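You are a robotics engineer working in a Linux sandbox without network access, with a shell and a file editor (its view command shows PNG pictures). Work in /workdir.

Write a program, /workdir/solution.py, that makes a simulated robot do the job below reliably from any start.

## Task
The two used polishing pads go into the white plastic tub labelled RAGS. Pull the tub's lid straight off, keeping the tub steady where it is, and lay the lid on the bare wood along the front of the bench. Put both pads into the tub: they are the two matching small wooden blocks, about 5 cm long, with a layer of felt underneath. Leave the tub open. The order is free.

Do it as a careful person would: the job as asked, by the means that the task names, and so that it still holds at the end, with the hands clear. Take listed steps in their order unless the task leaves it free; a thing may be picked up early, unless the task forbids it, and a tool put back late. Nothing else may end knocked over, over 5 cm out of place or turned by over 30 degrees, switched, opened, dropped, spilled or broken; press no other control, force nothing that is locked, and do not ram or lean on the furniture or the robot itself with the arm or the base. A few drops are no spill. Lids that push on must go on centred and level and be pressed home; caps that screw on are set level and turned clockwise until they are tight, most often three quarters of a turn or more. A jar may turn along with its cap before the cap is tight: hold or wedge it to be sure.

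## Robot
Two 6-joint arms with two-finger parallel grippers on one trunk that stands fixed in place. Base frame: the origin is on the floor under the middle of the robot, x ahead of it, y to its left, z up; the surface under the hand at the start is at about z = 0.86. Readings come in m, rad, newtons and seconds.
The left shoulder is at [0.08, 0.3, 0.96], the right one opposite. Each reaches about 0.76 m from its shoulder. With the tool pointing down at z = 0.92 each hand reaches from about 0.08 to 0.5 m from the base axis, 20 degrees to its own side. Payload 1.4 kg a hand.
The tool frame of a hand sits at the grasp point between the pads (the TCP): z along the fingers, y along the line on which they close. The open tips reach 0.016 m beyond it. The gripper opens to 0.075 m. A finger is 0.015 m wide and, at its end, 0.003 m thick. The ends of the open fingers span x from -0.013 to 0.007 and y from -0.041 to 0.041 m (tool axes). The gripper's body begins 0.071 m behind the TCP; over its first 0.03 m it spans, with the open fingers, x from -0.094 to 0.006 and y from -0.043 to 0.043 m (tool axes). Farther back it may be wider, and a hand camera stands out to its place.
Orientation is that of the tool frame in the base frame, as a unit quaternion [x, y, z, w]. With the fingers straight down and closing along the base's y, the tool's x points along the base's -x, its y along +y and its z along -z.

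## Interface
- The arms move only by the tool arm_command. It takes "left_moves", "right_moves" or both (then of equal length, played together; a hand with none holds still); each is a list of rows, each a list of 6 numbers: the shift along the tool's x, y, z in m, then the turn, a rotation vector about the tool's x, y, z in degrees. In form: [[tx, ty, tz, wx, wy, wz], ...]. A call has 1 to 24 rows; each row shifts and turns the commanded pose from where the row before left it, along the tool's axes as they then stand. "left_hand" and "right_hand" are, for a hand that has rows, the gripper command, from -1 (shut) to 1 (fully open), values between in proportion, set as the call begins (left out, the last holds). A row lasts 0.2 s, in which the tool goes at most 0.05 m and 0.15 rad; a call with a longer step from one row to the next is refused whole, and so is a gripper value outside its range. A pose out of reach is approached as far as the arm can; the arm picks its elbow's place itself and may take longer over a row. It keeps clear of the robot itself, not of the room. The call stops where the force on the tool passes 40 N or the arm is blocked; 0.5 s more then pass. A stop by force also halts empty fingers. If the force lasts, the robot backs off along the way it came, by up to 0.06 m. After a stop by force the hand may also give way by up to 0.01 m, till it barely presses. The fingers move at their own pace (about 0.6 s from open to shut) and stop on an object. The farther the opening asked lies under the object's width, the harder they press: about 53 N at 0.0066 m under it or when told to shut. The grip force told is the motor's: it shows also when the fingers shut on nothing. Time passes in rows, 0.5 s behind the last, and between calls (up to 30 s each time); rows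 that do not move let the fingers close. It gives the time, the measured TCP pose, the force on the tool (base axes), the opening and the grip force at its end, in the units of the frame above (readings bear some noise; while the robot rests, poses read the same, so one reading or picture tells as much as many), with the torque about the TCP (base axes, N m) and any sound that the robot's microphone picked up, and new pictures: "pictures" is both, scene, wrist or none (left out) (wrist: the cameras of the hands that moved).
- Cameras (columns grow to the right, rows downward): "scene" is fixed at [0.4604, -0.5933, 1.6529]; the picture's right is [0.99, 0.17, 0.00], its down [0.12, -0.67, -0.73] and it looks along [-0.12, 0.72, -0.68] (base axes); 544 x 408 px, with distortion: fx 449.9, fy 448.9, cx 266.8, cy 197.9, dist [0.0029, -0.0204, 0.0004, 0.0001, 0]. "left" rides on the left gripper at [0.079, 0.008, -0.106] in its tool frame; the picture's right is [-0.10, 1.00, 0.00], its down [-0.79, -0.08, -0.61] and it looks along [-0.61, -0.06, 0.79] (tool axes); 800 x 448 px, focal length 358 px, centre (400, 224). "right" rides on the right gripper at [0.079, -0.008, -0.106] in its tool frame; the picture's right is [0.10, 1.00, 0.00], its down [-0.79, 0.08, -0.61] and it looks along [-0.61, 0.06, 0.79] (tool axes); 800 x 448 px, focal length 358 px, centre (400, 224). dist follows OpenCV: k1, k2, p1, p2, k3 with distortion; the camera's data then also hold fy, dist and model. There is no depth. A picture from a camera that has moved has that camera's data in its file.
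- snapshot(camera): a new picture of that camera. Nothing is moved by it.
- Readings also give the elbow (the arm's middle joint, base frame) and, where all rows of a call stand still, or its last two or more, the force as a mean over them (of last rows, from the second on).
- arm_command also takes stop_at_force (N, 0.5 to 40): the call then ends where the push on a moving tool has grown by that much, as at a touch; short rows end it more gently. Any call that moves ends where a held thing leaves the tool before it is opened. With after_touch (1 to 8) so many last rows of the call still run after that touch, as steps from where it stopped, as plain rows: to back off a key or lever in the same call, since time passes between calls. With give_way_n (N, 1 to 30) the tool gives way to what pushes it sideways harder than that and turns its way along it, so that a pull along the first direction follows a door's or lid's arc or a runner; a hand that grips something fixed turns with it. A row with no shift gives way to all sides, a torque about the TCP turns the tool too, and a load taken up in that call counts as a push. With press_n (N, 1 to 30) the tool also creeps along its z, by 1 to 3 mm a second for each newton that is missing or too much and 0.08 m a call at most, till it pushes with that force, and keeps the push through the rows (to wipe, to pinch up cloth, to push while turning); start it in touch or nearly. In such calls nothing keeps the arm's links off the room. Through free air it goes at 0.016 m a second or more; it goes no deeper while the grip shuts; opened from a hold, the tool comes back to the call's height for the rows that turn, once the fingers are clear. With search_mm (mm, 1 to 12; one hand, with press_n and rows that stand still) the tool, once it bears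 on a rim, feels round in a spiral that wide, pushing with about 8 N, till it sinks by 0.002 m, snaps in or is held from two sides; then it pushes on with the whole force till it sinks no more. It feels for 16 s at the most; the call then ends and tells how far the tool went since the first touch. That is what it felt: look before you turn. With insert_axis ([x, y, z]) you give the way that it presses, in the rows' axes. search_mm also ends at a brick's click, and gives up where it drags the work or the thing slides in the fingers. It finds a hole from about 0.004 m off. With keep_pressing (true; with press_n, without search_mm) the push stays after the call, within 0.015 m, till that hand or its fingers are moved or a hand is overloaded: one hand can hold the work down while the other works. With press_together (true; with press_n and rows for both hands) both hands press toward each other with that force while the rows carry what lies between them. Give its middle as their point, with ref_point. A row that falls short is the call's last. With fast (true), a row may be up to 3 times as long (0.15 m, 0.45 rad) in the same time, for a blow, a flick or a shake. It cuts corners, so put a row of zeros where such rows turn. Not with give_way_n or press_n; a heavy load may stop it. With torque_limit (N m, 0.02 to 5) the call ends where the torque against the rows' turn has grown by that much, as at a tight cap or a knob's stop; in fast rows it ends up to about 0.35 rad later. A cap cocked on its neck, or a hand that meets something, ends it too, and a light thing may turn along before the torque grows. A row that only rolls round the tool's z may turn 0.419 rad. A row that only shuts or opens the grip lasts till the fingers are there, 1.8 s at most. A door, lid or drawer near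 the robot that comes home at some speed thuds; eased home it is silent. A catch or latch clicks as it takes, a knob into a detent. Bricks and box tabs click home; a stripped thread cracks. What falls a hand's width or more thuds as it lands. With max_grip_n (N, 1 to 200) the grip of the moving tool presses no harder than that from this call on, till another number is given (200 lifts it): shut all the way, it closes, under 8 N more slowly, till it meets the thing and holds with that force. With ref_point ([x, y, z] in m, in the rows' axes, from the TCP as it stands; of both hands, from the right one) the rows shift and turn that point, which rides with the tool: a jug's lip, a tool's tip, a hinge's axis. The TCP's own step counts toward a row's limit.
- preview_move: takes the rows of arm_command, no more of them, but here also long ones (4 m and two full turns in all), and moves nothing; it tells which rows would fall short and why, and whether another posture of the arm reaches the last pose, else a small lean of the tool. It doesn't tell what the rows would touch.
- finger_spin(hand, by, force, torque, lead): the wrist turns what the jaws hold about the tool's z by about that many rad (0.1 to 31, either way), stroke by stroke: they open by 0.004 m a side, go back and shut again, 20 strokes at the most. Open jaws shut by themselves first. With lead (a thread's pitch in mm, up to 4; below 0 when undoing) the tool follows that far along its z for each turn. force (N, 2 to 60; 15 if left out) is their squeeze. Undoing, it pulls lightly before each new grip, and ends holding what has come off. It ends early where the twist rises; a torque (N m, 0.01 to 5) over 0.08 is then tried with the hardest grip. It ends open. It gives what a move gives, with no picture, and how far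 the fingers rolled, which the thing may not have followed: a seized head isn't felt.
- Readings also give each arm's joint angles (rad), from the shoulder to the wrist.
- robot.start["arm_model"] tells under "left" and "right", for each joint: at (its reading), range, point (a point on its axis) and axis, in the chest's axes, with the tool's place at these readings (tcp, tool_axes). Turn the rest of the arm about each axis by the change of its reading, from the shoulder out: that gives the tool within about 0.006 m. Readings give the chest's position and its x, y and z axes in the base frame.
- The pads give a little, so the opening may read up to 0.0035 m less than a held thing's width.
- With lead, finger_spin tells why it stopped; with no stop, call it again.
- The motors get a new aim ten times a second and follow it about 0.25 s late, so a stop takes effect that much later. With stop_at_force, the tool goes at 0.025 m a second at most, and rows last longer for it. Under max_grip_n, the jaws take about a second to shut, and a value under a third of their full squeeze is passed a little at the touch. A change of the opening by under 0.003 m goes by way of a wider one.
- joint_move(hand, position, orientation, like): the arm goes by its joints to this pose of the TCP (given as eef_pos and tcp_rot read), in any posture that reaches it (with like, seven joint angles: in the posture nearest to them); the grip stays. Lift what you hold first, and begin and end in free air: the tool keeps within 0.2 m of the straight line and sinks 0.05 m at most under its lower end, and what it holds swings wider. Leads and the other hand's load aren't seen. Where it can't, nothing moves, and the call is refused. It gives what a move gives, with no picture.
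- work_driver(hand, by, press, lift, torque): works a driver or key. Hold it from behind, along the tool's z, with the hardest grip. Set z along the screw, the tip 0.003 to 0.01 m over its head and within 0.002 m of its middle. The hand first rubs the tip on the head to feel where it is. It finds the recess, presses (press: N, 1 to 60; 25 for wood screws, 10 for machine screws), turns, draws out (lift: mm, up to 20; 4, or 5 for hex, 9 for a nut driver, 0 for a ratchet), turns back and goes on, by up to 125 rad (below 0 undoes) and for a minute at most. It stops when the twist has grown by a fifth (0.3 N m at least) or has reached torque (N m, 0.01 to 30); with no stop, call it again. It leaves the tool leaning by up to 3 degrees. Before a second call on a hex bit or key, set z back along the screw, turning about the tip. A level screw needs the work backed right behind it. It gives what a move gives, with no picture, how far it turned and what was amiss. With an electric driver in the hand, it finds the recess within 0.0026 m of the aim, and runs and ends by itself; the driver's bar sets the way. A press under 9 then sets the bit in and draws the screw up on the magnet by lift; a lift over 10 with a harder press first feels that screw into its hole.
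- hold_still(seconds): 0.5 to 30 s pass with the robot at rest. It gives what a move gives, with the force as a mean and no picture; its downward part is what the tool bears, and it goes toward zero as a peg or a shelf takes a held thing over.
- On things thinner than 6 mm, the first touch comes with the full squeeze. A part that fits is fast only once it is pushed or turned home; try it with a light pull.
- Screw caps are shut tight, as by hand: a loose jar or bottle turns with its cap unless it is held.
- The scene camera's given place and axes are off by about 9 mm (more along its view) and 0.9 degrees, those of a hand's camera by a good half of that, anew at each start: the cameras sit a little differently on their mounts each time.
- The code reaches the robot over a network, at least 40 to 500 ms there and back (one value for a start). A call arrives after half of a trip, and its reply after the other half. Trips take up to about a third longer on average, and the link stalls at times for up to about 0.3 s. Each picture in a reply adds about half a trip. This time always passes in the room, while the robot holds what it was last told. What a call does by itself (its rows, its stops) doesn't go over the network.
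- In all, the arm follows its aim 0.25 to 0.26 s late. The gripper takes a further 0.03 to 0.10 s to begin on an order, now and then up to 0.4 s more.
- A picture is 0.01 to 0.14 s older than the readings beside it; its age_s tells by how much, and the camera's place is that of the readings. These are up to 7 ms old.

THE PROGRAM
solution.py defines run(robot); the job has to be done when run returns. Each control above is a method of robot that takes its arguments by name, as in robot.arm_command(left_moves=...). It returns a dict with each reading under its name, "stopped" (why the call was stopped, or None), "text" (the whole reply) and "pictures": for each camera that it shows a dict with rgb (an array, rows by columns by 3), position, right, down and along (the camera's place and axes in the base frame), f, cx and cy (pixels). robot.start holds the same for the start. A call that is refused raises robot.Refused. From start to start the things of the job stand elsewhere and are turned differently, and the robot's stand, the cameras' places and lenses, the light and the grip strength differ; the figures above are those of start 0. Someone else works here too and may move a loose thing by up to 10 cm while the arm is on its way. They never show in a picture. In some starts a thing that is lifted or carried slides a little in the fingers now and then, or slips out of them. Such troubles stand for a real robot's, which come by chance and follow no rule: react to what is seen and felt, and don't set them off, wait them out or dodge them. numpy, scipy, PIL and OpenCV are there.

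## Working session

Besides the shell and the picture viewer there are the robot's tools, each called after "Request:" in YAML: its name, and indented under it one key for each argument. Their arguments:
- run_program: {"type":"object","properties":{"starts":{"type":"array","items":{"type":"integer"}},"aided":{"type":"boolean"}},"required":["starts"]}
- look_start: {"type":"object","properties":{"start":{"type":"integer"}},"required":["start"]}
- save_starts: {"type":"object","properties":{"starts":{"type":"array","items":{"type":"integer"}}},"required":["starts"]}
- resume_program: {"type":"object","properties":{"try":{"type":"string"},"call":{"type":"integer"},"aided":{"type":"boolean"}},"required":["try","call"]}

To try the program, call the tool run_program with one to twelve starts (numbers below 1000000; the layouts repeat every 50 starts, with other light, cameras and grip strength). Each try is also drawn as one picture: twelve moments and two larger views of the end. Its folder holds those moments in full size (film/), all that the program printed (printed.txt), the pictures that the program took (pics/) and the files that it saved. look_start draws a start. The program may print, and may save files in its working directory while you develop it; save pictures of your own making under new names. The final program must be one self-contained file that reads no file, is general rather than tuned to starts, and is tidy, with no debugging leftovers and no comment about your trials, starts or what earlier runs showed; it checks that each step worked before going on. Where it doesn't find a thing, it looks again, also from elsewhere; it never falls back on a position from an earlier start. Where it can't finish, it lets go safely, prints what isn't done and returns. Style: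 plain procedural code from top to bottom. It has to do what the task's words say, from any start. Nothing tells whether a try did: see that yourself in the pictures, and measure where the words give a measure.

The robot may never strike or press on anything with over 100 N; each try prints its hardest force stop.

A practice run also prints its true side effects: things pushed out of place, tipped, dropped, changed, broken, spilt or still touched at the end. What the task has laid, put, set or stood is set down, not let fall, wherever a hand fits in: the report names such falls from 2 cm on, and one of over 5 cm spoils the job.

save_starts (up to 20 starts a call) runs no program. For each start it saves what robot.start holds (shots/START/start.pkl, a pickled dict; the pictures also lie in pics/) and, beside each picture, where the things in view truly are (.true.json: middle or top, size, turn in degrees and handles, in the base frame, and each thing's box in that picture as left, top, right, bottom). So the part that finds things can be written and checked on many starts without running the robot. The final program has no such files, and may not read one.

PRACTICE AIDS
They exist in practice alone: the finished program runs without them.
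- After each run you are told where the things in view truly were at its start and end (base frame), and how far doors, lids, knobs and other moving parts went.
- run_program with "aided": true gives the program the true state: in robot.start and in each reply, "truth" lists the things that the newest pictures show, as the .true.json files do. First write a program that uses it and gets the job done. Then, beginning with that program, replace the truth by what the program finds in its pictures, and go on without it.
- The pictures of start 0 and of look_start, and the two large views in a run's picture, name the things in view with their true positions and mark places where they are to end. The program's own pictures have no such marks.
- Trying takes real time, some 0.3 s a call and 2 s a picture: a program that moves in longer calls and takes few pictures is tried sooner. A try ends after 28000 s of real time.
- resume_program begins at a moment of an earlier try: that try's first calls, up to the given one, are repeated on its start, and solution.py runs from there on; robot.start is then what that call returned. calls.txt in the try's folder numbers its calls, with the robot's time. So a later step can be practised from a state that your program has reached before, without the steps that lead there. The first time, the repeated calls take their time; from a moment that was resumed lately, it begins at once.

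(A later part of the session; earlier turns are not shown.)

```bash
cd /workdir; ls; ls dev src; wc -l src/*; cat dev/build.sh; diff -r src dev/src_v3
```

```text
__pycache__
dev
m.png
m0.png
m1.png
pics
runs
shots
solution.py
src
start0
tab.py
dev:
alt.py
build.sh
cands.pkl
cur.py
e1.py
e10.py
e11.py
e12.py
e13.py
e14.py
e15.py
e16.py
e17.py
e18.py
e19.py
e2.py
e20.py
e21.py
e22.py
e23.py
e24.py
e3.py
e4.py
e5.py
e6.py
e7.py
e8.py
e9.py
ed.py
end091_0.png
end091_1.png
ex.py
final_v1.py
final_v2.py
final_v3.py
fit.py
geo.py
kin.py
ladder.py
lag.py
lg.sh
lib.py
lidoff.py
mk.sh
mont.py
mv.py
off.py
peek.py
peek2.py
peek94.png
peek94b.png
peek94c.png
peek94d.png
pops.py
probe.py
s32.pkl
src_v2
src_v3
sum.sh
t1.py
t10.py
t11.py
t12.py
t13.py
t14.py
t15.py
t16.py
t17.py
t18.py
t19.py
t2.py
t20.py
t21.py
t22.py
t23.py
t24.py
t25.py
t26.py
t27.py
t28.py
t29.py
t3.py
t30.py
t4.py
t40.py
t41.py
t42.py
t43.py
t44.py
t45.py
t46.py
t47.py
t48.py
t49.py
t5.py
t50.py
t51.py
t52.py
t53.py
t54.py
t55.py
t56.py
t57.py
t58.py
t59.py
t6.py
t60.py
t61.py
t62.py
t63.py
t64.py
t65.py
t66.py
t67.py
t68.py
t7.py
t8.py
t9.py
vis.py
z_cage.py
z_drag.py
z_drop.py
z_drop2.py
z_exp1.py
z_exp2.py
z_exp3.py
z_fine.py
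z_high.py
z_log.py
z_nolift.py
z_peek.py
z_reach.py
z_spat.py
z_stop.py
z_truthpads.py

src:
a_geometry.py
b_motion.py
c_vision.py
d_plans.py
e_looks.py
f_job.py
  227 src/a_geometry.py
  212 src/b_motion.py
  354 src/c_vision.py
  224 src/d_plans.py
  231 src/e_looks.py
  346 src/f_job.py
 1594 total
#!/bin/bash
cd /workdir; cat src/[a-y]_*.py "$@" > solution.py; python3 -c "import ast;ast.parse(open('solution.py').read())"; wc -l solution.py
diff -r src/d_plans.py dev/src_v3/d_plans.py
8,10c8,9
< PRISING_TRIES = ((7, -0.06, 0.007), (7, -0.06, 0.002), (10, -0.06, -0.002), (10, -0.06, -0.006), (10, -0.11, 0),
<                  (13, -0.03, 0))
< SPREADS = (0.011, 0.015, 0.019)
---
> PRISING_TRIES = ((7, -0.06, 0.007), (10, -0.06, 0.007), (10, -0.06, 0), (10, -0.11, 0), (13, -0.03, 0))
> SPREADS = (0.011, 0.015, 0.019, 0.023, 0.027, 0.031)
14c13
< FORK_OPENING = 0.03
---
> FORK_OPENING = 0.026
diff -r src/f_job.py dev/src_v3/f_job.py
139,141c139
<     other = OTHER[plan.hand]
<     settle(s, {other: off_wall(s, plan.holds[other], 0.007)}, tries=2)  # a wedged tub would cling to the lower finger
<     fork_lid(s, plan, (0.02, 0.01, -0.0025), rise=0.003)  # the prised edge stands a little proud
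---
>     fork_lid(s, plan, (0.02, 0.01, -0.0015), rise=0.003)  # the prised edge stands a little proud
145c143
<         for draw, rise in ((0, 0.011), (LID_DRAW, 0.006)):
---
>         for draw in (0, LID_DRAW):
148c146
<             settle(s, {plan.hand: (p - draw * plan.inward + rise * UP, R)}, 0.005, tries=2, near=0.003)
---
>             settle(s, {plan.hand: (p - draw * plan.inward + 0.006 * UP, R)}, 0.005, tries=2, near=0.003)
```

```bash
cd /workdir; cat src/f_job*
```

```text
# ---------------------------------------------------------------- the lid


def let_go(s, hand, opening):
    """Open the fingers; if they are empty they stay shut, so as not to catch on anything."""
    s.held, s.load[hand] = None, ()
    if opening_of(s, hand) > EMPTY_OPENING:
        set_grip(s, hand, opening)


def take_hold(s, hand, name, width, open_to, force=FULL_GRIP):
    """Shut the fingers on a thing of that width; anything else is let go again."""
    set_grip(s, hand, 0, force=force)
    if abs(opening_of(s, hand) + 0.001 - width) > 0.003 + 0.06 * width:
        let_go(s, hand, open_to)
        raise Setback(f"the {hand} hand did not get hold of the {name}")
    s.held = SimpleNamespace(hand=hand, name=name, width=width, taken_at=true_pose(s, hand))


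def check_hold(s):
    """Make sure that the held thing is still between the fingers."""
    held = s.held
    if opening_of(s, held.hand) < EMPTY_OPENING:
        s.held, s.load[held.hand] = None, ()
        raise Setback(f"the {held.name} has slipped out of the {held.hand} hand")


def brace_tub(s, plan):
    """Bring both hands up to opposite walls and let their cameras measure where they stand."""
    for hand, hold in plan.holds.items():
        forget_error(s, hand)
        travel(s, hand, *off_wall(s, hold, STAND_OFF), rest=2, openings={hand: BRACE_OPENING})
    edges, least = (open_tub_edges, ASKEW_SCORE) if s.lid_loose else (shut_tub_edges, TUB_SCORE)
    expected = s.tub
    offset = sight_tub(s, SIDE, edges, 0.054, least)
    if length(offset) > 0.045 and not missed_at(s, expected):
        s.misses.append(expected)  # if the scene camera shows it there once more, that camera is off
        raise Setback("the tub is not where it was expected")
    shift_scene(s, offset)
    settle(s, {hand: off_wall(s, hold, 0.06) for hand, hold in plan.holds.items()}, tries=2)
    sight_tub(s, SIDE, edges, 0.018, least, again=True)
    for hand, (shift, _) in s.error.items():  # a loose lid can pass for the rim, so the heights seen first are kept
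        shift[2] = plan.height_errors.setdefault(hand, shift[2])


def squeeze(s, plan, rests, force):
    """Press the tub between the hands, and a little down onto the bench; both must stay where they are."""
    press(s, rests, {plan.hand: force * plan.inward, OTHER[plan.hand]: -force * (plan.inward + 0.25 * UP)})
    if max(length(tool_pose(s, hand)[0] - arm_pose(hand, q)[0]) for hand, q in rests.items()) > 0.012:
        raise Setback("the fingers are sliding on the tub's walls")


def feel_wall(s, hand, face):
    """Correct where a hand is taken to be by the wall that its fingertips touch."""
    inward, half = wall(s, face)
    tips = place(*true_pose(s, hand), finger_points(opening_of(s, hand))[:4])
    shift, twist = s.error[hand]
    s.error[hand] = shift - (half + ((tips - on_bench(s.tub)) @ inward).max()) * inward, twist


def spread_fingers(s, plan):
    """Spread the prising fingers step by step till the lid pops, which also tells how high they truly are."""
    hand = plan.hand
    for opening in SPREADS:
        set_grip(s, hand, opening, rest=1)
        if s.lid_loose:
            top = true_pose(s, hand)[0][2] + opening_of(s, hand) / 2 + FINGERTIP
            plan.height_errors[hand] += np.clip(top, RIM - 0.001, RIM + 0.005) - top
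            s.error[hand][0][2] = plan.height_errors[hand]
            return


def loosen_lid(s, plan):
    """Steady the tub between the hands and spread one pair of fingers under the brim till the lid pops.

    These fingers point a little upward, so that the lower one holds the wall down while the upper one lifts.
    They begin low, since a finger that met the lid's edge would push it flush and leave no brim to lift.
    """
    holds = dict(plan.holds)
    for force, pitch, lower in PRISING_TRIES:
        holds[plan.hand] = repitched(plan.holds[plan.hand], pitch)._replace(height=PRISING_HEIGHT - lower)
        for distance, tries, near in ((0.009, 3, 0.0015), (0, 2, 0.0025)):
            settle(s, {hand: off_wall(s, hold, distance) for hand, hold in holds.items()}, tries=tries, near=near)
        rests = {hand: posture(s, hand) for hand in SIDE}
        try:
            squeeze(s, plan, rests, 4)
            if not s.lid_loose:
                squeeze(s, plan, rests, force)
                spread_fingers(s, plan)
            if s.lid_loose:  # a lid that is only just out of its seat snaps back
                set_grip(s, plan.hand, opening_of(s, plan.hand) + 0.007, rest=1)
            squeeze(s, plan, rests, 2)
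            for hand, hold in holds.items():
                feel_wall(s, hand, hold.face)
        finally:
            press(s, rests, {hand: np.zeros(3) for hand in SIDE})
        if s.lid_loose:
            return
        shift_hand(s, plan.hand, -0.008 * plan.inward, rest=0)
        set_grip(s, plan.hand, BRACE_OPENING, rest=1)
    raise Setback("the lid has not come loose")


def push_lid_back(s, plan):
    """Slide a lid that lies askew on the tub toward the hand that is to take it, till its far edge is flush.

    That hand still steadies the tub. The other comes out from under the lid and pushes till it bears on the wall.
    """
    hand = OTHER[plan.hand]
    p, R = off_wall(s, plan.holds[hand], 0)
    rise = RIM + 0.002 - BACKING_HEIGHT
    for out, up in ((0.06, 0), (0.06, rise), (0.01, rise), (-0.005, rise), (0.06, rise), (0.06, 0), (0.008, 0), (0, 0)):
        settle(s, {hand: (p + out * plan.inward + up * UP, R)}, tries=2, near=0.0025)


def fork_lid(s, plan, distances, rise=0.0):
    """Bring the level, open fingers round the lid's edge, by these distances from the wall; returns their hold."""
    hand = plan.hand
    hold = repitched(plan.holds[hand], 0)._replace(height=RIM + LID_THICKNESS / 2 + rise)
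    glide(s, {hand: aim_at(s, hand, *off_wall(s, hold, distances[0]))}, openings={hand: FORK_OPENING})
    for distance in distances[1:]:
        settle(s, {hand: off_wall(s, hold, distance)}, tries=2)
    return hold


def lid_juts_out(s, plan):
    """Feel whether a lid that has fallen back onto the tub juts out far enough for a deep grip."""
    fork_lid(s, plan, (0.055, 0.04, 0.015))
    set_grip(s, plan.hand, 0, force=GENTLE_GRIP)
    felt = opening_of(s, plan.hand) > EMPTY_OPENING
    set_grip(s, plan.hand, FORK_OPENING)
    return felt


def draw_lid(s, plan):
    """Raise the lid a little by its narrow brim and rest it on the rim nearer to the hand, for a deeper grip."""
    other = OTHER[plan.hand]
    settle(s, {other: off_wall(s, plan.holds[other], 0.007)}, tries=2)  # a wedged tub would cling to the lower finger
    fork_lid(s, plan, (0.02, 0.01, -0.0025), rise=0.003)  # the prised edge stands a little proud
    take_hold(s, plan.hand, "lid", LID_THICKNESS, FORK_OPENING, GENTLE_GRIP)
    p, R = s.held.taken_at
    try:
        for draw, rise in ((0, 0.011), (LID_DRAW, 0.006)):
            if not s.lid_loose:
                raise Setback("the lid has snapped shut again")
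            settle(s, {plan.hand: (p - draw * plan.inward + rise * UP, R)}, 0.005, tries=2, near=0.003)
            check_hold(s)
    finally:
        let_go(s, plan.hand, FORK_OPENING)


def lift_lid(s, plan):
    """Pull the lid straight up and take the steadying hand away; the lid goes back down if the tub comes with it."""
    hand, other = plan.hand, OTHER[plan.hand]
    hold = fork_lid(s, plan, (0.02, 0.014, 0.0045))
    take_hold(s, hand, "lid", LID_THICKNESS, FORK_OPENING)
    p, R = s.held.taken_at
    s.load[hand] = lid_spheres(s.tub - LID_DRAW * plan.inward, p, R)
    s.lid_grip = spin(2, -s.tub[2] - hold.face * np.pi / 2) @ hold.R, hold.face, hold.shift
    settle(s, {hand: (p + 0.04 * UP, R)}, tries=2, near=0.007)
    check_hold(s)
    if tub_came_along(s, hand):
        s.lid_loose = False
        settle(s, {hand: (p, R)}, tries=2)
        let_go(s, hand, FORK_OPENING)
        raise Setback("the lid has snapped shut again")
    settle(s, {other: off_wall(s, plan.holds[other], 0.06)}, tries=1)


def lay_lid(s):
    """Carry the lid to the bare wood, set its far edge down, lower its near edge and slip the finger out."""
    hand = s.held.hand
    park(s, OTHER[hand])
    level, face, shift = s.lid_grip
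    spot = plan_lay(s, hand, level, face, shift)
    far_down, near_down, finger_out = lay_poses(spot, level, LID_HALF[face % 2], shift)
    forget_error(s, hand)
    travel(s, hand, far_down[0] + 0.035 * UP, far_down[1], step=0.025)
    check_hold(s)
    s.lid_off = True
    settle(s, {hand: (far_down[0] - 0.005 * UP, far_down[1])}, tries=1)
    let_go(s, hand, FORK_OPENING)
    for p, R in (near_down, finger_out, (finger_out[0] - 0.05 * finger_out[1][:, 2], finger_out[1])):
        glide(s, {hand: aim_at(s, hand, p, R)}, 0.008)


def take_off_lid(s):
    """Loosen the lid, lift it and lay it down; one that falls back onto the tub is pushed straight and taken again."""
    askew = s.lid_loose
    plan = s.brace = s.brace if askew else plan_brace(s)
    hand = plan.hand
    s.spent.append(hand)
    brace_tub(s, plan)
    for last_try in (False, True):
        loosen_lid(s, plan)
        set_grip(s, hand, BRACE_OPENING, rest=1)
        if askew:
            push_lid_back(s, plan)
        shift_hand(s, hand, -(0.05 if askew else 0.02) * plan.inward, 0.007, rest=0)
        try:
            if not (askew and lid_juts_out(s, plan)):
                draw_lid(s, plan)
            lift_lid(s, plan)
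            break
        except Setback as trouble:
            if last_try or opening_of(s, hand) > EMPTY_OPENING:
                raise
            print(f"Setback: {trouble}.")
        askew, s.held, s.load[hand] = True, None, ()
        shift_hand(s, hand, -0.05 * plan.inward, rest=0, openings={hand: BRACE_OPENING})
        settle(s, {hand: off_wall(s, plan.holds[hand], 0.06)}, tries=2)
    lay_lid(s)


# ---------------------------------------------------------------- the pads


def pick_pad(s, pad):
    """Take a pad with the hand that can best bring it to the tub."""
    grasps = [plan_grasp(s, hand, pad) for hand in SIDE]
    grasp = min(grasps, key=lambda g: g.cost + plan_release(s, g.hand, g.load, g.width).cost)
    hand = grasp.hand
    park(s, OTHER[hand])
    s.misses.append(pad)
    forget_error(s, hand)
    for _ in range(3):
        travel(s, hand, *pad_view_pose(s, pad, grasp), rest=2, openings={hand: FULL_OPENING})
        expected, earlier = pad, grasp
        pad = sight_pad(s, hand, pad, 0.07)
        grasp = plan_grasp(s, hand, pad)
        if length((pad - expected)[:2]) < 0.045 and length(turn_vector(grasp.R.T @ earlier.R)) < 0.5:
            break
    settle(s, {hand: (grasp.p - 0.05 * grasp.R[:, 2], grasp.R)}, 0.015, tries=2, near=0.005)
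    pad = sight_pad(s, hand, pad, 0)
    grasp = plan_grasp(s, hand, pad, grasp)
    s.pads = other_pads(s, pad)
    settle(s, {hand: (grasp.p - 0.035 * grasp.R[:, 2], grasp.R)}, tries=1, near=0.003)
    settle(s, {hand: (grasp.p, grasp.R)}, tries=2, near=0.003)
    take_hold(s, hand, "pad", grasp.width, FULL_OPENING)
    s.load[hand] = grasp.load
    s.misses.pop()
    glide(s, {hand: aim_at(s, hand, grasp.lifted, grasp.R)}, 0.015)
    check_hold(s)


def stow_pad(s):
    """Lower the held pad into the tub as far as the hand fits, and let go."""
    hand, width = s.held.hand, s.held.width
    forget_error(s, hand)
    release = plan_release(s, hand, s.load[hand], width)
    travel(s, hand, *tub_view_pose(s, hand, release.azimuth), rest=2)
    check_hold(s)
    sight_tub(s, [hand], open_tub_edges, 0.036)
    release = plan_release(s, hand, s.load[hand], width)
    travel(s, hand, release.above, release.R, step=0.02)
    settle(s, {hand: (release.above, release.R)}, tries=2, near=0.003)
    check_hold(s)
    settle(s, {hand: (release.p, release.R)}, tries=1)
    check_hold(s)
    miss = true_pose(s, hand)[0] - release.p
    if length(miss[:2]) > 0.012 or miss[2] > 0.015:
        raise Setback("the pad did not get into the tub's mouth")
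    s.stowed += 1
    let_go(s, hand, width + 0.012)
    glide(s, {hand: aim_at(s, hand, release.above, release.R)}, 0.015)


# ---------------------------------------------------------------- the job


def wake(robot):
    """The state of the job as it begins."""
    s = SimpleNamespace(robot=robot, reading=robot.start, adrift=set(), held=None,
                        views=[], rival_fits={}, scene_shift=np.zeros(3), strip=None, tub=None, tub_edges=None,
                        brace=None, spent=[], lid=None, lid_grip=None, lid_loose=False, lid_off=False,
                        pads=[], misses=[], stowed=0)
    s.aim = {hand: tool_pose(s, hand) for hand in SIDE}
    s.error = {hand: (np.zeros(3), np.eye(3)) for hand in SIDE}
    s.sag = {hand: np.zeros(6) for hand in SIDE}
    s.load = {hand: () for hand in SIDE}
    s.mount = {hand: find_mount(s, hand) for hand in SIDE}
    return s


def work_on(s):
    """Look at how things stand and do the next part of the job; tells whether there was one."""
    if s.held:
        set_grip(s, s.held.hand, 0)
        check_hold(s)
    look_for_tub(s)
    if s.held:
        (lay_lid if s.held.name == "lid" else stow_pad)(s)
        return True
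    look_over_bench(s)
    if any(pad[0] < s.strip + STRIP_DEPTH / 2 and not missed_at(s, pad) for pad in s.pads):
        s.stowed = min(s.stowed, 1)
    if not s.lid_off:
        take_off_lid(s)
    elif s.pads and s.stowed < 2:
        pick_pad(s, s.pads[0])
        stow_pad(s)
    else:
        return False
    return True


def put_back(s):
    """Set the held thing down where it was taken, or failing that leave it low over the bench."""
    hand, (p, R) = s.held.hand, s.held.taken_at
    with suppress(Setback):
        back_off(s, hand)
        travel(s, hand, p + 0.04 * UP, R, step=0.02)
        glide(s, {hand: aim_at(s, hand, p + 0.003 * UP, R)})
    let_go(s, hand, s.held.width + 0.02)


def run(robot):
    """Do the job part by part, looking anew after each setback, and end with the hands drawn back."""
    s = wake(robot)
    find_tub(s, take_view(s, "scene"))
    with suppress(Setback):
        glide(s, {hand: (s.aim[hand][0] + 0.025 * UP, s.aim[hand][1]) for hand in SIDE}, rest=0)
    troubles = []
    for _ in range(20):
        try:
            if not work_on(s):
                break
        except Setback as trouble:
            print(f"Setback: {trouble}.")
            troubles.append(str(trouble))
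            if troubles.count(str(trouble)) > 3:
                break
    if s.held:
        with suppress(Setback):
            put_back(s)
    for hand in SIDE:
        with suppress(Setback):
            park(s, hand)
    if not s.lid_off:
        print("Not done: the lid has not been taken off and laid down.")
    elif s.lid is None or abs(s.lid[0] - s.strip) > STRIP_DEPTH / 2 - LID_HALF[1]:
        print("Not done for certain: the lid is off, but it has not been seen lying wholly on the bare wood.")
    if s.stowed < 2:
        print(f"Not done: only {s.stowed} of the two pads are known to be in the tub.")
```

```bash
cd /workdir; cat src/a_geometry.py src/b_motion.py
```

```text
"""Open the RAGS tub, lay its lid on the bare wood and put the two polishing pads into it.

The tub is wider than a gripper opens, so both hands steady it by pressing on opposite walls.
One of them eases the lid up from under its brim, takes it by its edge and lifts it off.
Things are found by fitting their outlines to pictures; the same fits tell where the soft arms truly are.
The state of the job is kept in one namespace, s. Lengths are in m, angles in rad and forces in N.
"""
from collections import namedtuple
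from contextlib import suppress
from itertools import chain
from types import SimpleNamespace

import cv2
import numpy as np
from scipy.spatial.transform import Rotation

UP = np.array([0.0, 0.0, 1.0])
BENCH = 0.86
STRIP_DEPTH = 0.24
NEAREST_STRIP = 0.44
TUB_HALF = np.array([0.064, 0.047])
TUB_HEIGHT = 0.15
RIM = BENCH + TUB_HEIGHT
LID_HALF = np.array([0.068, 0.050])
LID_THICKNESS = 0.007
PAD_SIZE = np.array([0.052, 0.032, 0.028])
TUB_SCORE = 0.38
ASKEW_SCORE = 0.32
LID_SCORE = 0.55
PAD_SCORE = 0.28

SIDE = {"left": 1, "right": -1}
OTHER = {"left": "right", "right": "left"}
FULL_OPENING = 0.075
EMPTY_OPENING = 0.0026
FULL_GRIP = 200
FINGER_POINTS = 28
FINGERTIP = 0.003
TIP = np.array([0.002, 0.0, 0.0155])
WRIST_TO_TCP = np.array([0.044, 0.0, 0.1663])
LINKS = np.array([0.264, 0.2523, 0.074])
ELBOW_BEND = 0.2404
JOINT_LOW = np.array([-2.5, -1.536, ELBOW_BEND + 0.2, -1.536, -1.536, -2.06])
JOINT_HIGH = np.array([2.5, 2.06, 3.05, 1.536, 1.536, 2.06])
JOINT_STIFFNESS = np.array([80.0, 80.0, 80.0, 10.0, 10.0, 10.0])
JOINT_TORQUE = np.array([12.0, 12.0, 12.0, 1.9, 2.3, 2.0])


class Setback(Exception):
    """A step did not work out; the message says what was seen or felt."""


# ---------------------------------------------------------------- geometry


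def spin(axis, angle):
    """Rotation matrices about a coordinate axis (0, 1 or 2) for an array of angles."""
    angle = np.asarray(angle, float)
    i, j = (axis + 1) % 3, (axis + 2) % 3
    R = np.zeros(angle.shape + (3, 3))
    R[..., axis, axis] = 1
    R[..., i, i] = R[..., j, j] = np.cos(angle)
    R[..., j, i] = np.sin(angle)
    R[..., i, j] = -np.sin(angle)
    return R


def turn(vector):
    return Rotation.from_rotvec(vector).as_matrix()


def turn_vector(R):
    return Rotation.from_matrix(R).as_rotvec()


def heading(angle):
    return spin(2, angle)[..., 0]


def wrap(angle, period=2 * np.pi):
    return (angle + period / 2) % period - period / 2


def length(v):
    return np.linalg.norm(v, axis=-1)


def combinations(*values):
    return [v.ravel() for v in np.meshgrid(*values, indexing="ij")]


def attitude(azimuth, pitch, roll=0.0):
    """Tool axes with the fingers toward azimuth, pitch below level; at roll 0 the camera is underneath."""
    return spin(2, azimuth) @ spin(1, np.pi / 2 + pitch) @ spin(2, roll)


def place(p, R, points):
    """Points given in the frames (p, R), in base axes; p and R may be batches."""
    return p[..., None, :] + points @ np.swapaxes(R, -1, -2)


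def on_bench(thing, height=0.0):
    """The point above a thing that stands at (x, y, yaw)."""
    return np.array([thing[0], thing[1], BENCH]) + np.multiply.outer(height, UP)


def outside(points, thing, half, corner):
    """Signed distance, seen from above, to a rounded rectangle at (x, y, yaw)."""
    d = np.abs((points - on_bench(thing)) @ spin(2, thing[2])[:, :2]) - half + corner
    return length(np.maximum(d, 0)) + np.minimum(d.max(-1), 0) - corner


# ---------------------------------------------------------------- arm model


def arm_pose(hand, q):
    """TCP position, tool axes and the places of shoulder, elbow and both wrist joints."""
    base = spin(2, q[..., 0])
    pitch = np.cumsum(q[..., 1:4], -1) - [0, ELBOW_BEND, 0]
    links = np.stack([np.sin(pitch), 0 * pitch, np.cos(pitch)], -1) * LINKS[:, None]
    joints = np.concatenate([0 * links[..., :1, :], np.cumsum(links, -2)], -2) + [0.02, 0, 0]
    joints = place(np.array([0.06, 0.3 * SIDE[hand], 0.96]), base, joints)
    R = base @ spin(1, pitch[..., 2]) @ spin(0, q[..., 4]) @ spin(2, q[..., 5])
    return joints[..., 3, :] + R @ WRIST_TO_TCP, R, joints


def arm_angles(hand, p, R):
    """Joint angles for a tool pose; a pose out of reach gives a straight elbow."""
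    wrist = p - R @ WRIST_TO_TCP - [0.06, 0.3 * SIDE[hand], 0.96]
    azimuth = np.arctan2(wrist[..., 1], wrist[..., 0])
    M = spin(2, -azimuth) @ R
    pitch = np.arctan2(M[..., 0, 2], M[..., 2, 2]) % (2 * np.pi)
    r = length(wrist[..., :2]) - 0.02 - LINKS[2] * np.sin(pitch)
    z = wrist[..., 2] - LINKS[2] * np.cos(pitch)
    a, b = LINKS[:2]
    bend = np.arccos(np.clip((r * r + z * z - a * a - b * b) / (2 * a * b), -1, 1))
    shoulder = np.arctan2(r, z) - np.arctan2(b * np.sin(bend), a + b * np.cos(bend))
    elbow = bend + ELBOW_BEND
    swing = -np.arcsin(np.clip(M[..., 1, 2], -1, 1))
    roll = np.arctan2(M[..., 1, 0], M[..., 1, 1])
    return np.stack([azimuth, shoulder, elbow, pitch - shoulder - elbow, swing, roll], -1)


def slack(q):
    """How far, in rad, a posture is from a joint limit or a straight elbow."""
    return np.minimum(q - JOINT_LOW, JOINT_HIGH - q).min(-1)


def in_range(q):
    """The nearest postures that keep all joints off their limits."""
    return np.clip(q, JOINT_LOW + 0.03, JOINT_HIGH - 0.03)


def reachable(hand, p, R):
    """This tool pose or, near the joints' limits, one that is leant about the fingertips as little as it must be."""
    leans = np.column_stack(combinations(*[np.linspace(-0.3, 0.3, 13)] * 3))
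    leant = turn(leans) @ R
    q = arm_angles(hand, p + (R - leant) @ TIP, leant)
    return arm_pose(hand, in_range(q[np.argmin(length(leans) + 5 * np.maximum(0.09 - slack(q), 0))]))[:2]


def stiction(hand, q):
    """By how much, in rad, friction holds each joint back; in the shoulder it grows with the arm's reach."""
    joints = arm_pose(hand, q)[2]
    return np.array([0.004, 0.027 * (length((joints[3] - joints[0])[:2]) + 0.04), 0.0065, 0.0045, 0.0055, 0.004])


def joint_torques(hand, q, force):
    """The joint torques with which the fingertips exert a force."""
    p, R, joints = arm_pose(hand, q)
    side = spin(2, q[..., 0])[..., 1]
    swing = (R @ spin(2, -q[..., 5]))[..., 0]
    axes = np.stack([0 * side + UP, side, side, side, swing, R[..., 2]], -2)
    pivots = joints[..., [0, 0, 1, 2, 3, 3], :]
    pivots[..., 0, :] = [0.06, 0.3 * SIDE[hand], 0.96]
    levers = (p + R @ TIP)[..., None, :] - pivots
    return (np.cross(axes, levers) * np.asarray(force)[..., None, :]).sum(-1)


def finger_points(opening):
    """Points along the edges of both fingers, tip first, in tool axes."""
    back = np.array([0.0, 0.012, 0.024, 0.036, 0.052, 0.07, 0.086])
    thickness = np.interp(back, [0, 0.028, 0.051, 0.086], [0.003, 0.007, 0.016, 0.027])
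    flare = np.interp(back, [0, 0.015, 0.037, 0.086], [-0.004, -0.017, -0.031, -0.09])
    edges = [(0 * back + 0.008, thickness), (flare, thickness / 2)]
    points = np.array([np.column_stack([x, s * (opening / 2 + y), TIP[2] - back]) for x, y in edges for s in (1, -1)])
    return points.transpose(1, 0, 2).reshape(-1, 3)


def arm_spheres(hand, q, opening, load=()):
    """Centres and radii of spheres that cover the fingers, the hand, its load and the arm."""
    p, R, joints = arm_pose(hand, q)
    body = [[x, y, -0.086, 0.016] for x in (-0.08, -0.044, -0.008) for y in (-0.03, 0.03)]
    body += [[-0.044, 0, -0.125, 0.04], [0.03, 0, -0.12, 0.014], [0.079, 0, -0.112, 0.02]]
    fingers = finger_points(opening)
    tool = np.vstack([np.column_stack([fingers, 0 * fingers[:, 0]]), body, np.reshape(load, (-1, 4))])
    shares = np.array([[0.5, 0.5, 0, 0], [0, 1, 0, 0], [0, 0.75, 0.25, 0], [0, 0.5, 0.5, 0],
                       [0, 0.25, 0.75, 0], [0, 0, 1, 0], [0, 0, 0, 1]])
    motor = joints[..., 3:, :] - 0.055 * (R @ spin(2, -q[..., 5]))[..., None, :, 0]
    centres = np.concatenate([place(p, R, tool[:, :3]), shares @ joints, motor], -2)
    return centres, np.r_[tool[:, 3], 0.04, 0.06, 0.045, 0.04, 0.04, 0.048, 0.042, 0.045]


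def room_gap(s, centres, radii):
    """Distance of each sphere from the bench, the things on the mat and the robot's own stand."""
    x, y, z = np.moveaxis(centres, -1, 0)
    mat = (s.strip or NEAREST_STRIP) + STRIP_DEPTH / 2
    gaps = [z - BENCH,
            np.hypot(np.maximum(mat + 0.02 - x, 0), np.maximum(z - BENCH - 0.035, 0)),
            np.hypot(np.maximum(mat + 0.11 - x, 0), np.maximum(z - BENCH - 0.11, 0)),
            np.hypot(x, y) - 0.06]
    return np.min(gaps, 0) - radii


def tub_gap(s, centres, radii, hollow=False):
    """Distance of each sphere from the tub; when hollow, from its wall alone."""
    aside = outside(centres, s.tub, TUB_HALF + (0 if hollow else 0.004), 0.018)
    above = centres[..., 2] - RIM - (0 if hollow else LID_THICKNESS)
    aside = np.abs(aside) if hollow else aside
    return np.hypot(np.maximum(aside, 0), np.maximum(above, 0)) + np.minimum(np.maximum(aside, above), 0) - radii


def pads_gap(pads, centres, radii):
    """Distance of each sphere from the given pads."""
    above = np.maximum(centres[..., 2] - BENCH - PAD_SIZE[2], 0)
    gaps = [np.hypot(np.maximum(outside(centres, pad, PAD_SIZE[:2] / 2, 0), 0), above) for pad in pads]
    return np.min(gaps + [1 + above], 0) - radii


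# ---------------------------------------------------------------- moving


def tool_pose(s, hand):
    return np.array(s.reading[hand + "_eef_pos"]), Rotation.from_quat(s.reading[hand + "_tcp_rot"]).as_matrix()


def posture(s, hand):
    return arm_angles(hand, *tool_pose(s, hand))


def opening_of(s, hand):
    return s.reading[hand + "_gripper_width"]


def true_pose(s, hand):
    """The tool's pose, corrected by what the hand's camera last saw."""
    p, R = tool_pose(s, hand)
    return p + s.error[hand][0], s.error[hand][1] @ R


def as_read(s, hand, p, R):
    """What the readings show when the tool truly is at this pose."""
    return p - s.error[hand][0], s.error[hand][1].T @ R


def aim_at(s, hand, p, R):
    """The pose to command so that the tool truly gets to this one, as nearly as the arm can."""
    return reachable(hand, *as_read(s, hand, p, R))


def listen(s, reply):
    """Follow the lid by ear: it pops as it comes out of its seat, and snaps if it goes home again."""
    heard = str(reply.get("heard") or "")
    if "pop" in heard or "snap" in heard:
        s.lid_loose = heard.rfind("pop") > heard.rfind("snap")
    return reply


def lose_track(s, hands):
    """After a move that was cut short, a hand's command is known only to lie near its readings."""
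    for hand in hands:
        s.aim[hand] = tool_pose(s, hand)
        s.adrift.add(hand)


def play(s, paths, rest=1, openings=None, **limits):
    """Command each hand through its poses, one a row; a stop is a setback."""
    rows = {}
    for hand, (p, R) in paths.items():
        p, R = np.vstack([s.aim[hand][0], p]), np.concatenate([[s.aim[hand][1]], R])
        back = np.swapaxes(R[:-1], 1, 2)
        shifts = (back @ np.diff(p, axis=0)[..., None])[..., 0]
        rows[hand] = np.hstack([shifts, np.degrees(turn_vector(back @ R[1:]))]).tolist() + [[0.0] * 6] * rest
    grips = {hand + "_hand": 2 * opening / FULL_OPENING - 1 for hand, opening in (openings or {}).items()}
    for first in range(0, max(map(len, rows.values())), 24):
        try:
            moves = {hand + "_moves": r[first:first + 24] for hand, r in rows.items()}
            s.reading = listen(s, s.robot.arm_command(**moves, **grips, **limits))
            trouble = s.reading["stopped"] or ("out of reach" in s.reading["text"] and "a pose was out of reach")
        except s.robot.Refused as refusal:
            trouble = f"a move was refused: {refusal}"
        if trouble:
            lose_track(s, paths)
            raise Setback(trouble)
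    s.aim.update({hand: (p[-1], R[-1]) for hand, (p, R) in paths.items()})


def glide(s, goals, step=0.01, **options):
    """Take the commands of the hands in straight lines to their goals, given as the readings show them."""
    goals = {hand: arm_pose(hand, in_range(arm_angles(hand, *pose)))[:2] for hand, pose in goals.items()}
    turns = {hand: turn_vector(s.aim[hand][1].T @ R) for hand, (p, R) in goals.items()}
    rows = max(max(length(p - s.aim[hand][0]) / step, length(turns[hand]) / 0.08) for hand, (p, R) in goals.items())
    shares = np.linspace(0, 1, int(rows) + 2)[1:, None]
    play(s, {hand: (s.aim[hand][0] + shares * (p - s.aim[hand][0]), s.aim[hand][1] @ turn(shares * turns[hand]))
             for hand, (p, R) in goals.items()}, **options)


def shift_hand(s, hand, vector, step=0.01, **options):
    glide(s, {hand: (s.aim[hand][0] + vector, s.aim[hand][1])}, step, **options)


def set_grip(s, hand, opening, rest=3, force=FULL_GRIP):
    shift_hand(s, hand, np.zeros(3), rest=rest, openings={hand: opening}, max_grip_n=force)


def settle(s, goals, step=0.008, tries=3, near=0.0015):
    """Bring the hands to true poses, leading each joint's command by what its sag and friction hold back."""
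    for _ in range(tries):
        aims, before = {}, {}
        for hand, pose in goals.items():
            p, R = aim_at(s, hand, *pose)
            here, axes = tool_pose(s, hand)
            if length(p - here) > near or length(turn_vector(axes.T @ R)) > 0.02:
                wanted, before[hand] = arm_angles(hand, p, R), posture(s, hand)
                lag = np.clip(arm_angles(hand, *s.aim[hand]) - before[hand], -0.05, 0.05)
                way, friction = wanted - before[hand], stiction(hand, wanted)
                s.sag[hand] = np.clip(s.sag[hand], lag - friction, lag + friction)
                lead = np.where(np.abs(way) < 0.0015, lag, s.sag[hand] + np.sign(way) * friction)
                aims[hand] = arm_pose(hand, wanted + lead)[:2]
        if not aims:
            return
        glide(s, aims, step)
        for hand, q in before.items():
            moved, lag = posture(s, hand) - q, arm_angles(hand, *s.aim[hand]) - posture(s, hand)
            s.sag[hand] = np.where(np.abs(moved) > 0.004, lag - np.sign(moved) * stiction(hand, q), s.sag[hand])


def press(s, rests, forces):
    """Command the hands so far past the postures in which they rest that they push with these forces."""
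    paths = {}
    for hand, q in rests.items():
        loaded = in_range(q + joint_torques(hand, q, forces[hand]) / JOINT_STIFFNESS)
        paths[hand] = arm_pose(hand, np.linspace(arm_angles(hand, *s.aim[hand]), loaded, 6)[1:])[:2]
    play(s, paths)


def clearance(s, hand, q):
    """How much of the room that it needs an arm has in these postures: 1 or more is enough."""
    centres, radii = arm_spheres(hand, q, opening_of(s, hand), s.load[hand])
    centres = centres + s.error[hand][0]
    others, other_radii = arm_spheres(OTHER[hand], posture(s, OTHER[hand]), opening_of(s, OTHER[hand]))
    near = slice(FINGER_POINTS - 4, None)
    between = length(centres[..., ::2, None, :] - others[near]) - radii[::2, None] - other_radii[near]
    gaps = [room_gap(s, centres, radii).min(-1) / 0.035, pads_gap(s.pads, centres, radii).min(-1) / 0.03,
            between.min((-1, -2)) / 0.04, slack(q) / 0.1]
    if s.tub is not None:
        gaps.append(tub_gap(s, centres, radii).min(-1) / 0.055)
    if len(s.load[hand]):
        carried = centres[..., -8 - len(s.load[hand]):-8, 0].mean(-1)
        gaps.append((carried - s.strip + STRIP_DEPTH / 2) / 0.06)
    return np.min(gaps, 0)


def route(s, hand, first, last):
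    """The shortest chain of postures from first to last that keeps as clear as its ends allow."""
    needed = np.minimum(clearance(s, hand, np.array([first, last])) - 0.05, 1)
    shares = np.linspace(0, 1, 25)
    wanted = np.minimum(np.minimum(needed[0] + 3 * shares, needed[1] + 3 * (1 - shares)), 1)
    spread = np.array([0.3, 0.35, 0.35, 0.4, 0.3, 0.3])
    nudges = np.random.default_rng(0).normal(size=(300, 6)) * spread * np.linspace(0, 1.6, 300)[:, None]
    best = -np.inf, None
    for middle in in_range((first + last) / 2 + nudges):
        postures = np.vstack([np.linspace(first, middle, 13)[:-1], np.linspace(middle, last, 13)])
        spare = (clearance(s, hand, postures) - wanted).min()
        if spare > best[0]:
            best = spare, middle
        if spare >= 0:
            break
    if best[0] < -0.5:
        raise Setback(f"the {hand} arm has no clear way to its goal")
    return [first, best[1], last]


def joint_path(hand, postures, step):
    """Tool poses along a chain of postures, evenly paced and at most step apart."""
    dense = np.vstack([np.linspace(a, b, 60) for a, b in zip(postures, postures[1:])])
    p, R, _ = arm_pose(hand, dense)
    turning = np.maximum(length(turn_vector(np.swapaxes(R[:-1], 1, 2) @ R[1:])), np.abs(np.diff(dense, axis=0)).max(1))
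    pace = np.r_[0, np.cumsum(np.maximum(length(np.diff(p, axis=0)) / step, turning / 0.12))]
    marks = np.linspace(0, pace[-1], int(pace[-1]) + 2)[1:]
    return arm_pose(hand, np.column_stack([np.interp(marks, pace, angles) for angles in dense.T]))[:2]


def travel(s, hand, p, R, step=0.035, **options):
    """Move a hand through free air to a true pose."""
    postures = route(s, hand, arm_angles(hand, *s.aim[hand]), arm_angles(hand, *aim_at(s, hand, p, R)))
    play(s, {hand: joint_path(hand, postures, step)}, **options)
    if length(tool_pose(s, hand)[0] - s.aim[hand][0]) > 0.035:
        lose_track(s, [hand])
        raise Setback(f"the {hand} hand did not get to where it was sent")


def back_off(s, hand):
    """Take a hand that is close to something a short straight way into the open."""
    p, R = tool_pose(s, hand)
    here = true_pose(s, hand)[0]
    if length(s.aim[hand][0] - p) > 0.018:  # it bears on something, which it would drag along
        press(s, {hand: posture(s, hand)}, {hand: np.zeros(3)})
    if s.tub is not None and outside(here, s.tub, TUB_HALF - 0.012, 0.01) < 0 and here[2] < RIM + 0.04:
        shift_hand(s, hand, (RIM + 0.05 - here[2]) * UP, rest=0)
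    elif (room := clearance(s, hand, posture(s, hand))) < 0.7:
        ways = np.vstack([-R[:, 2], np.column_stack(combinations([-1, 0, 0.5], [-1, 0, 1], [0.2, 1, 3]))])
        ways = 0.06 * ways / length(ways)[:, None]
        lines = p + ways[:, None] * np.array([0.1, 0.2, 0.4, 0.7, 1])[:, None]
        postures = arm_angles(hand, lines, np.broadcast_to(R, lines.shape + (3,)))
        gains = np.minimum(clearance(s, hand, postures), 1.2) - room
        merit = gains.sum(1) + 10 * np.minimum(gains, 0).sum(1) + 5 * ways @ [-1, SIDE[hand], 0]
        shift_hand(s, hand, ways[merit.argmax()], step=0.015, rest=0)


def forget_error(s, hand):
    """Keep only the part of a hand's error that changes little with its posture: its height and its lean."""
    shift, twist = s.error[hand]
    s.error[hand] = np.clip(shift * UP, -0.015, 0.015), turn(np.clip(turn_vector(twist) * [1, 1, 0], -0.1, 0.1))


def park(s, hand):
    """Draw a hand back from the bench, out of the scene camera's way."""
    back_off(s, hand)
    forget_error(s, hand)
    p, R = np.array([0.25, 0.43 * SIDE[hand], 1.06]), attitude(0.5 * SIDE[hand], 0.95)
    if length(s.aim[hand][0] - p) > 0.03:
        travel(s, hand, p, R)
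    if hand in s.adrift:
        s.adrift.remove(hand)
        with suppress(s.robot.Refused):
            goal = {"position": p.tolist(), "orientation": Rotation.from_matrix(R).as_quat().tolist()}
            s.reading = listen(s, s.robot.joint_move(hand=hand, like=s.reading[hand + "_joint angles"], **goal))
            s.aim[hand] = p, R
```

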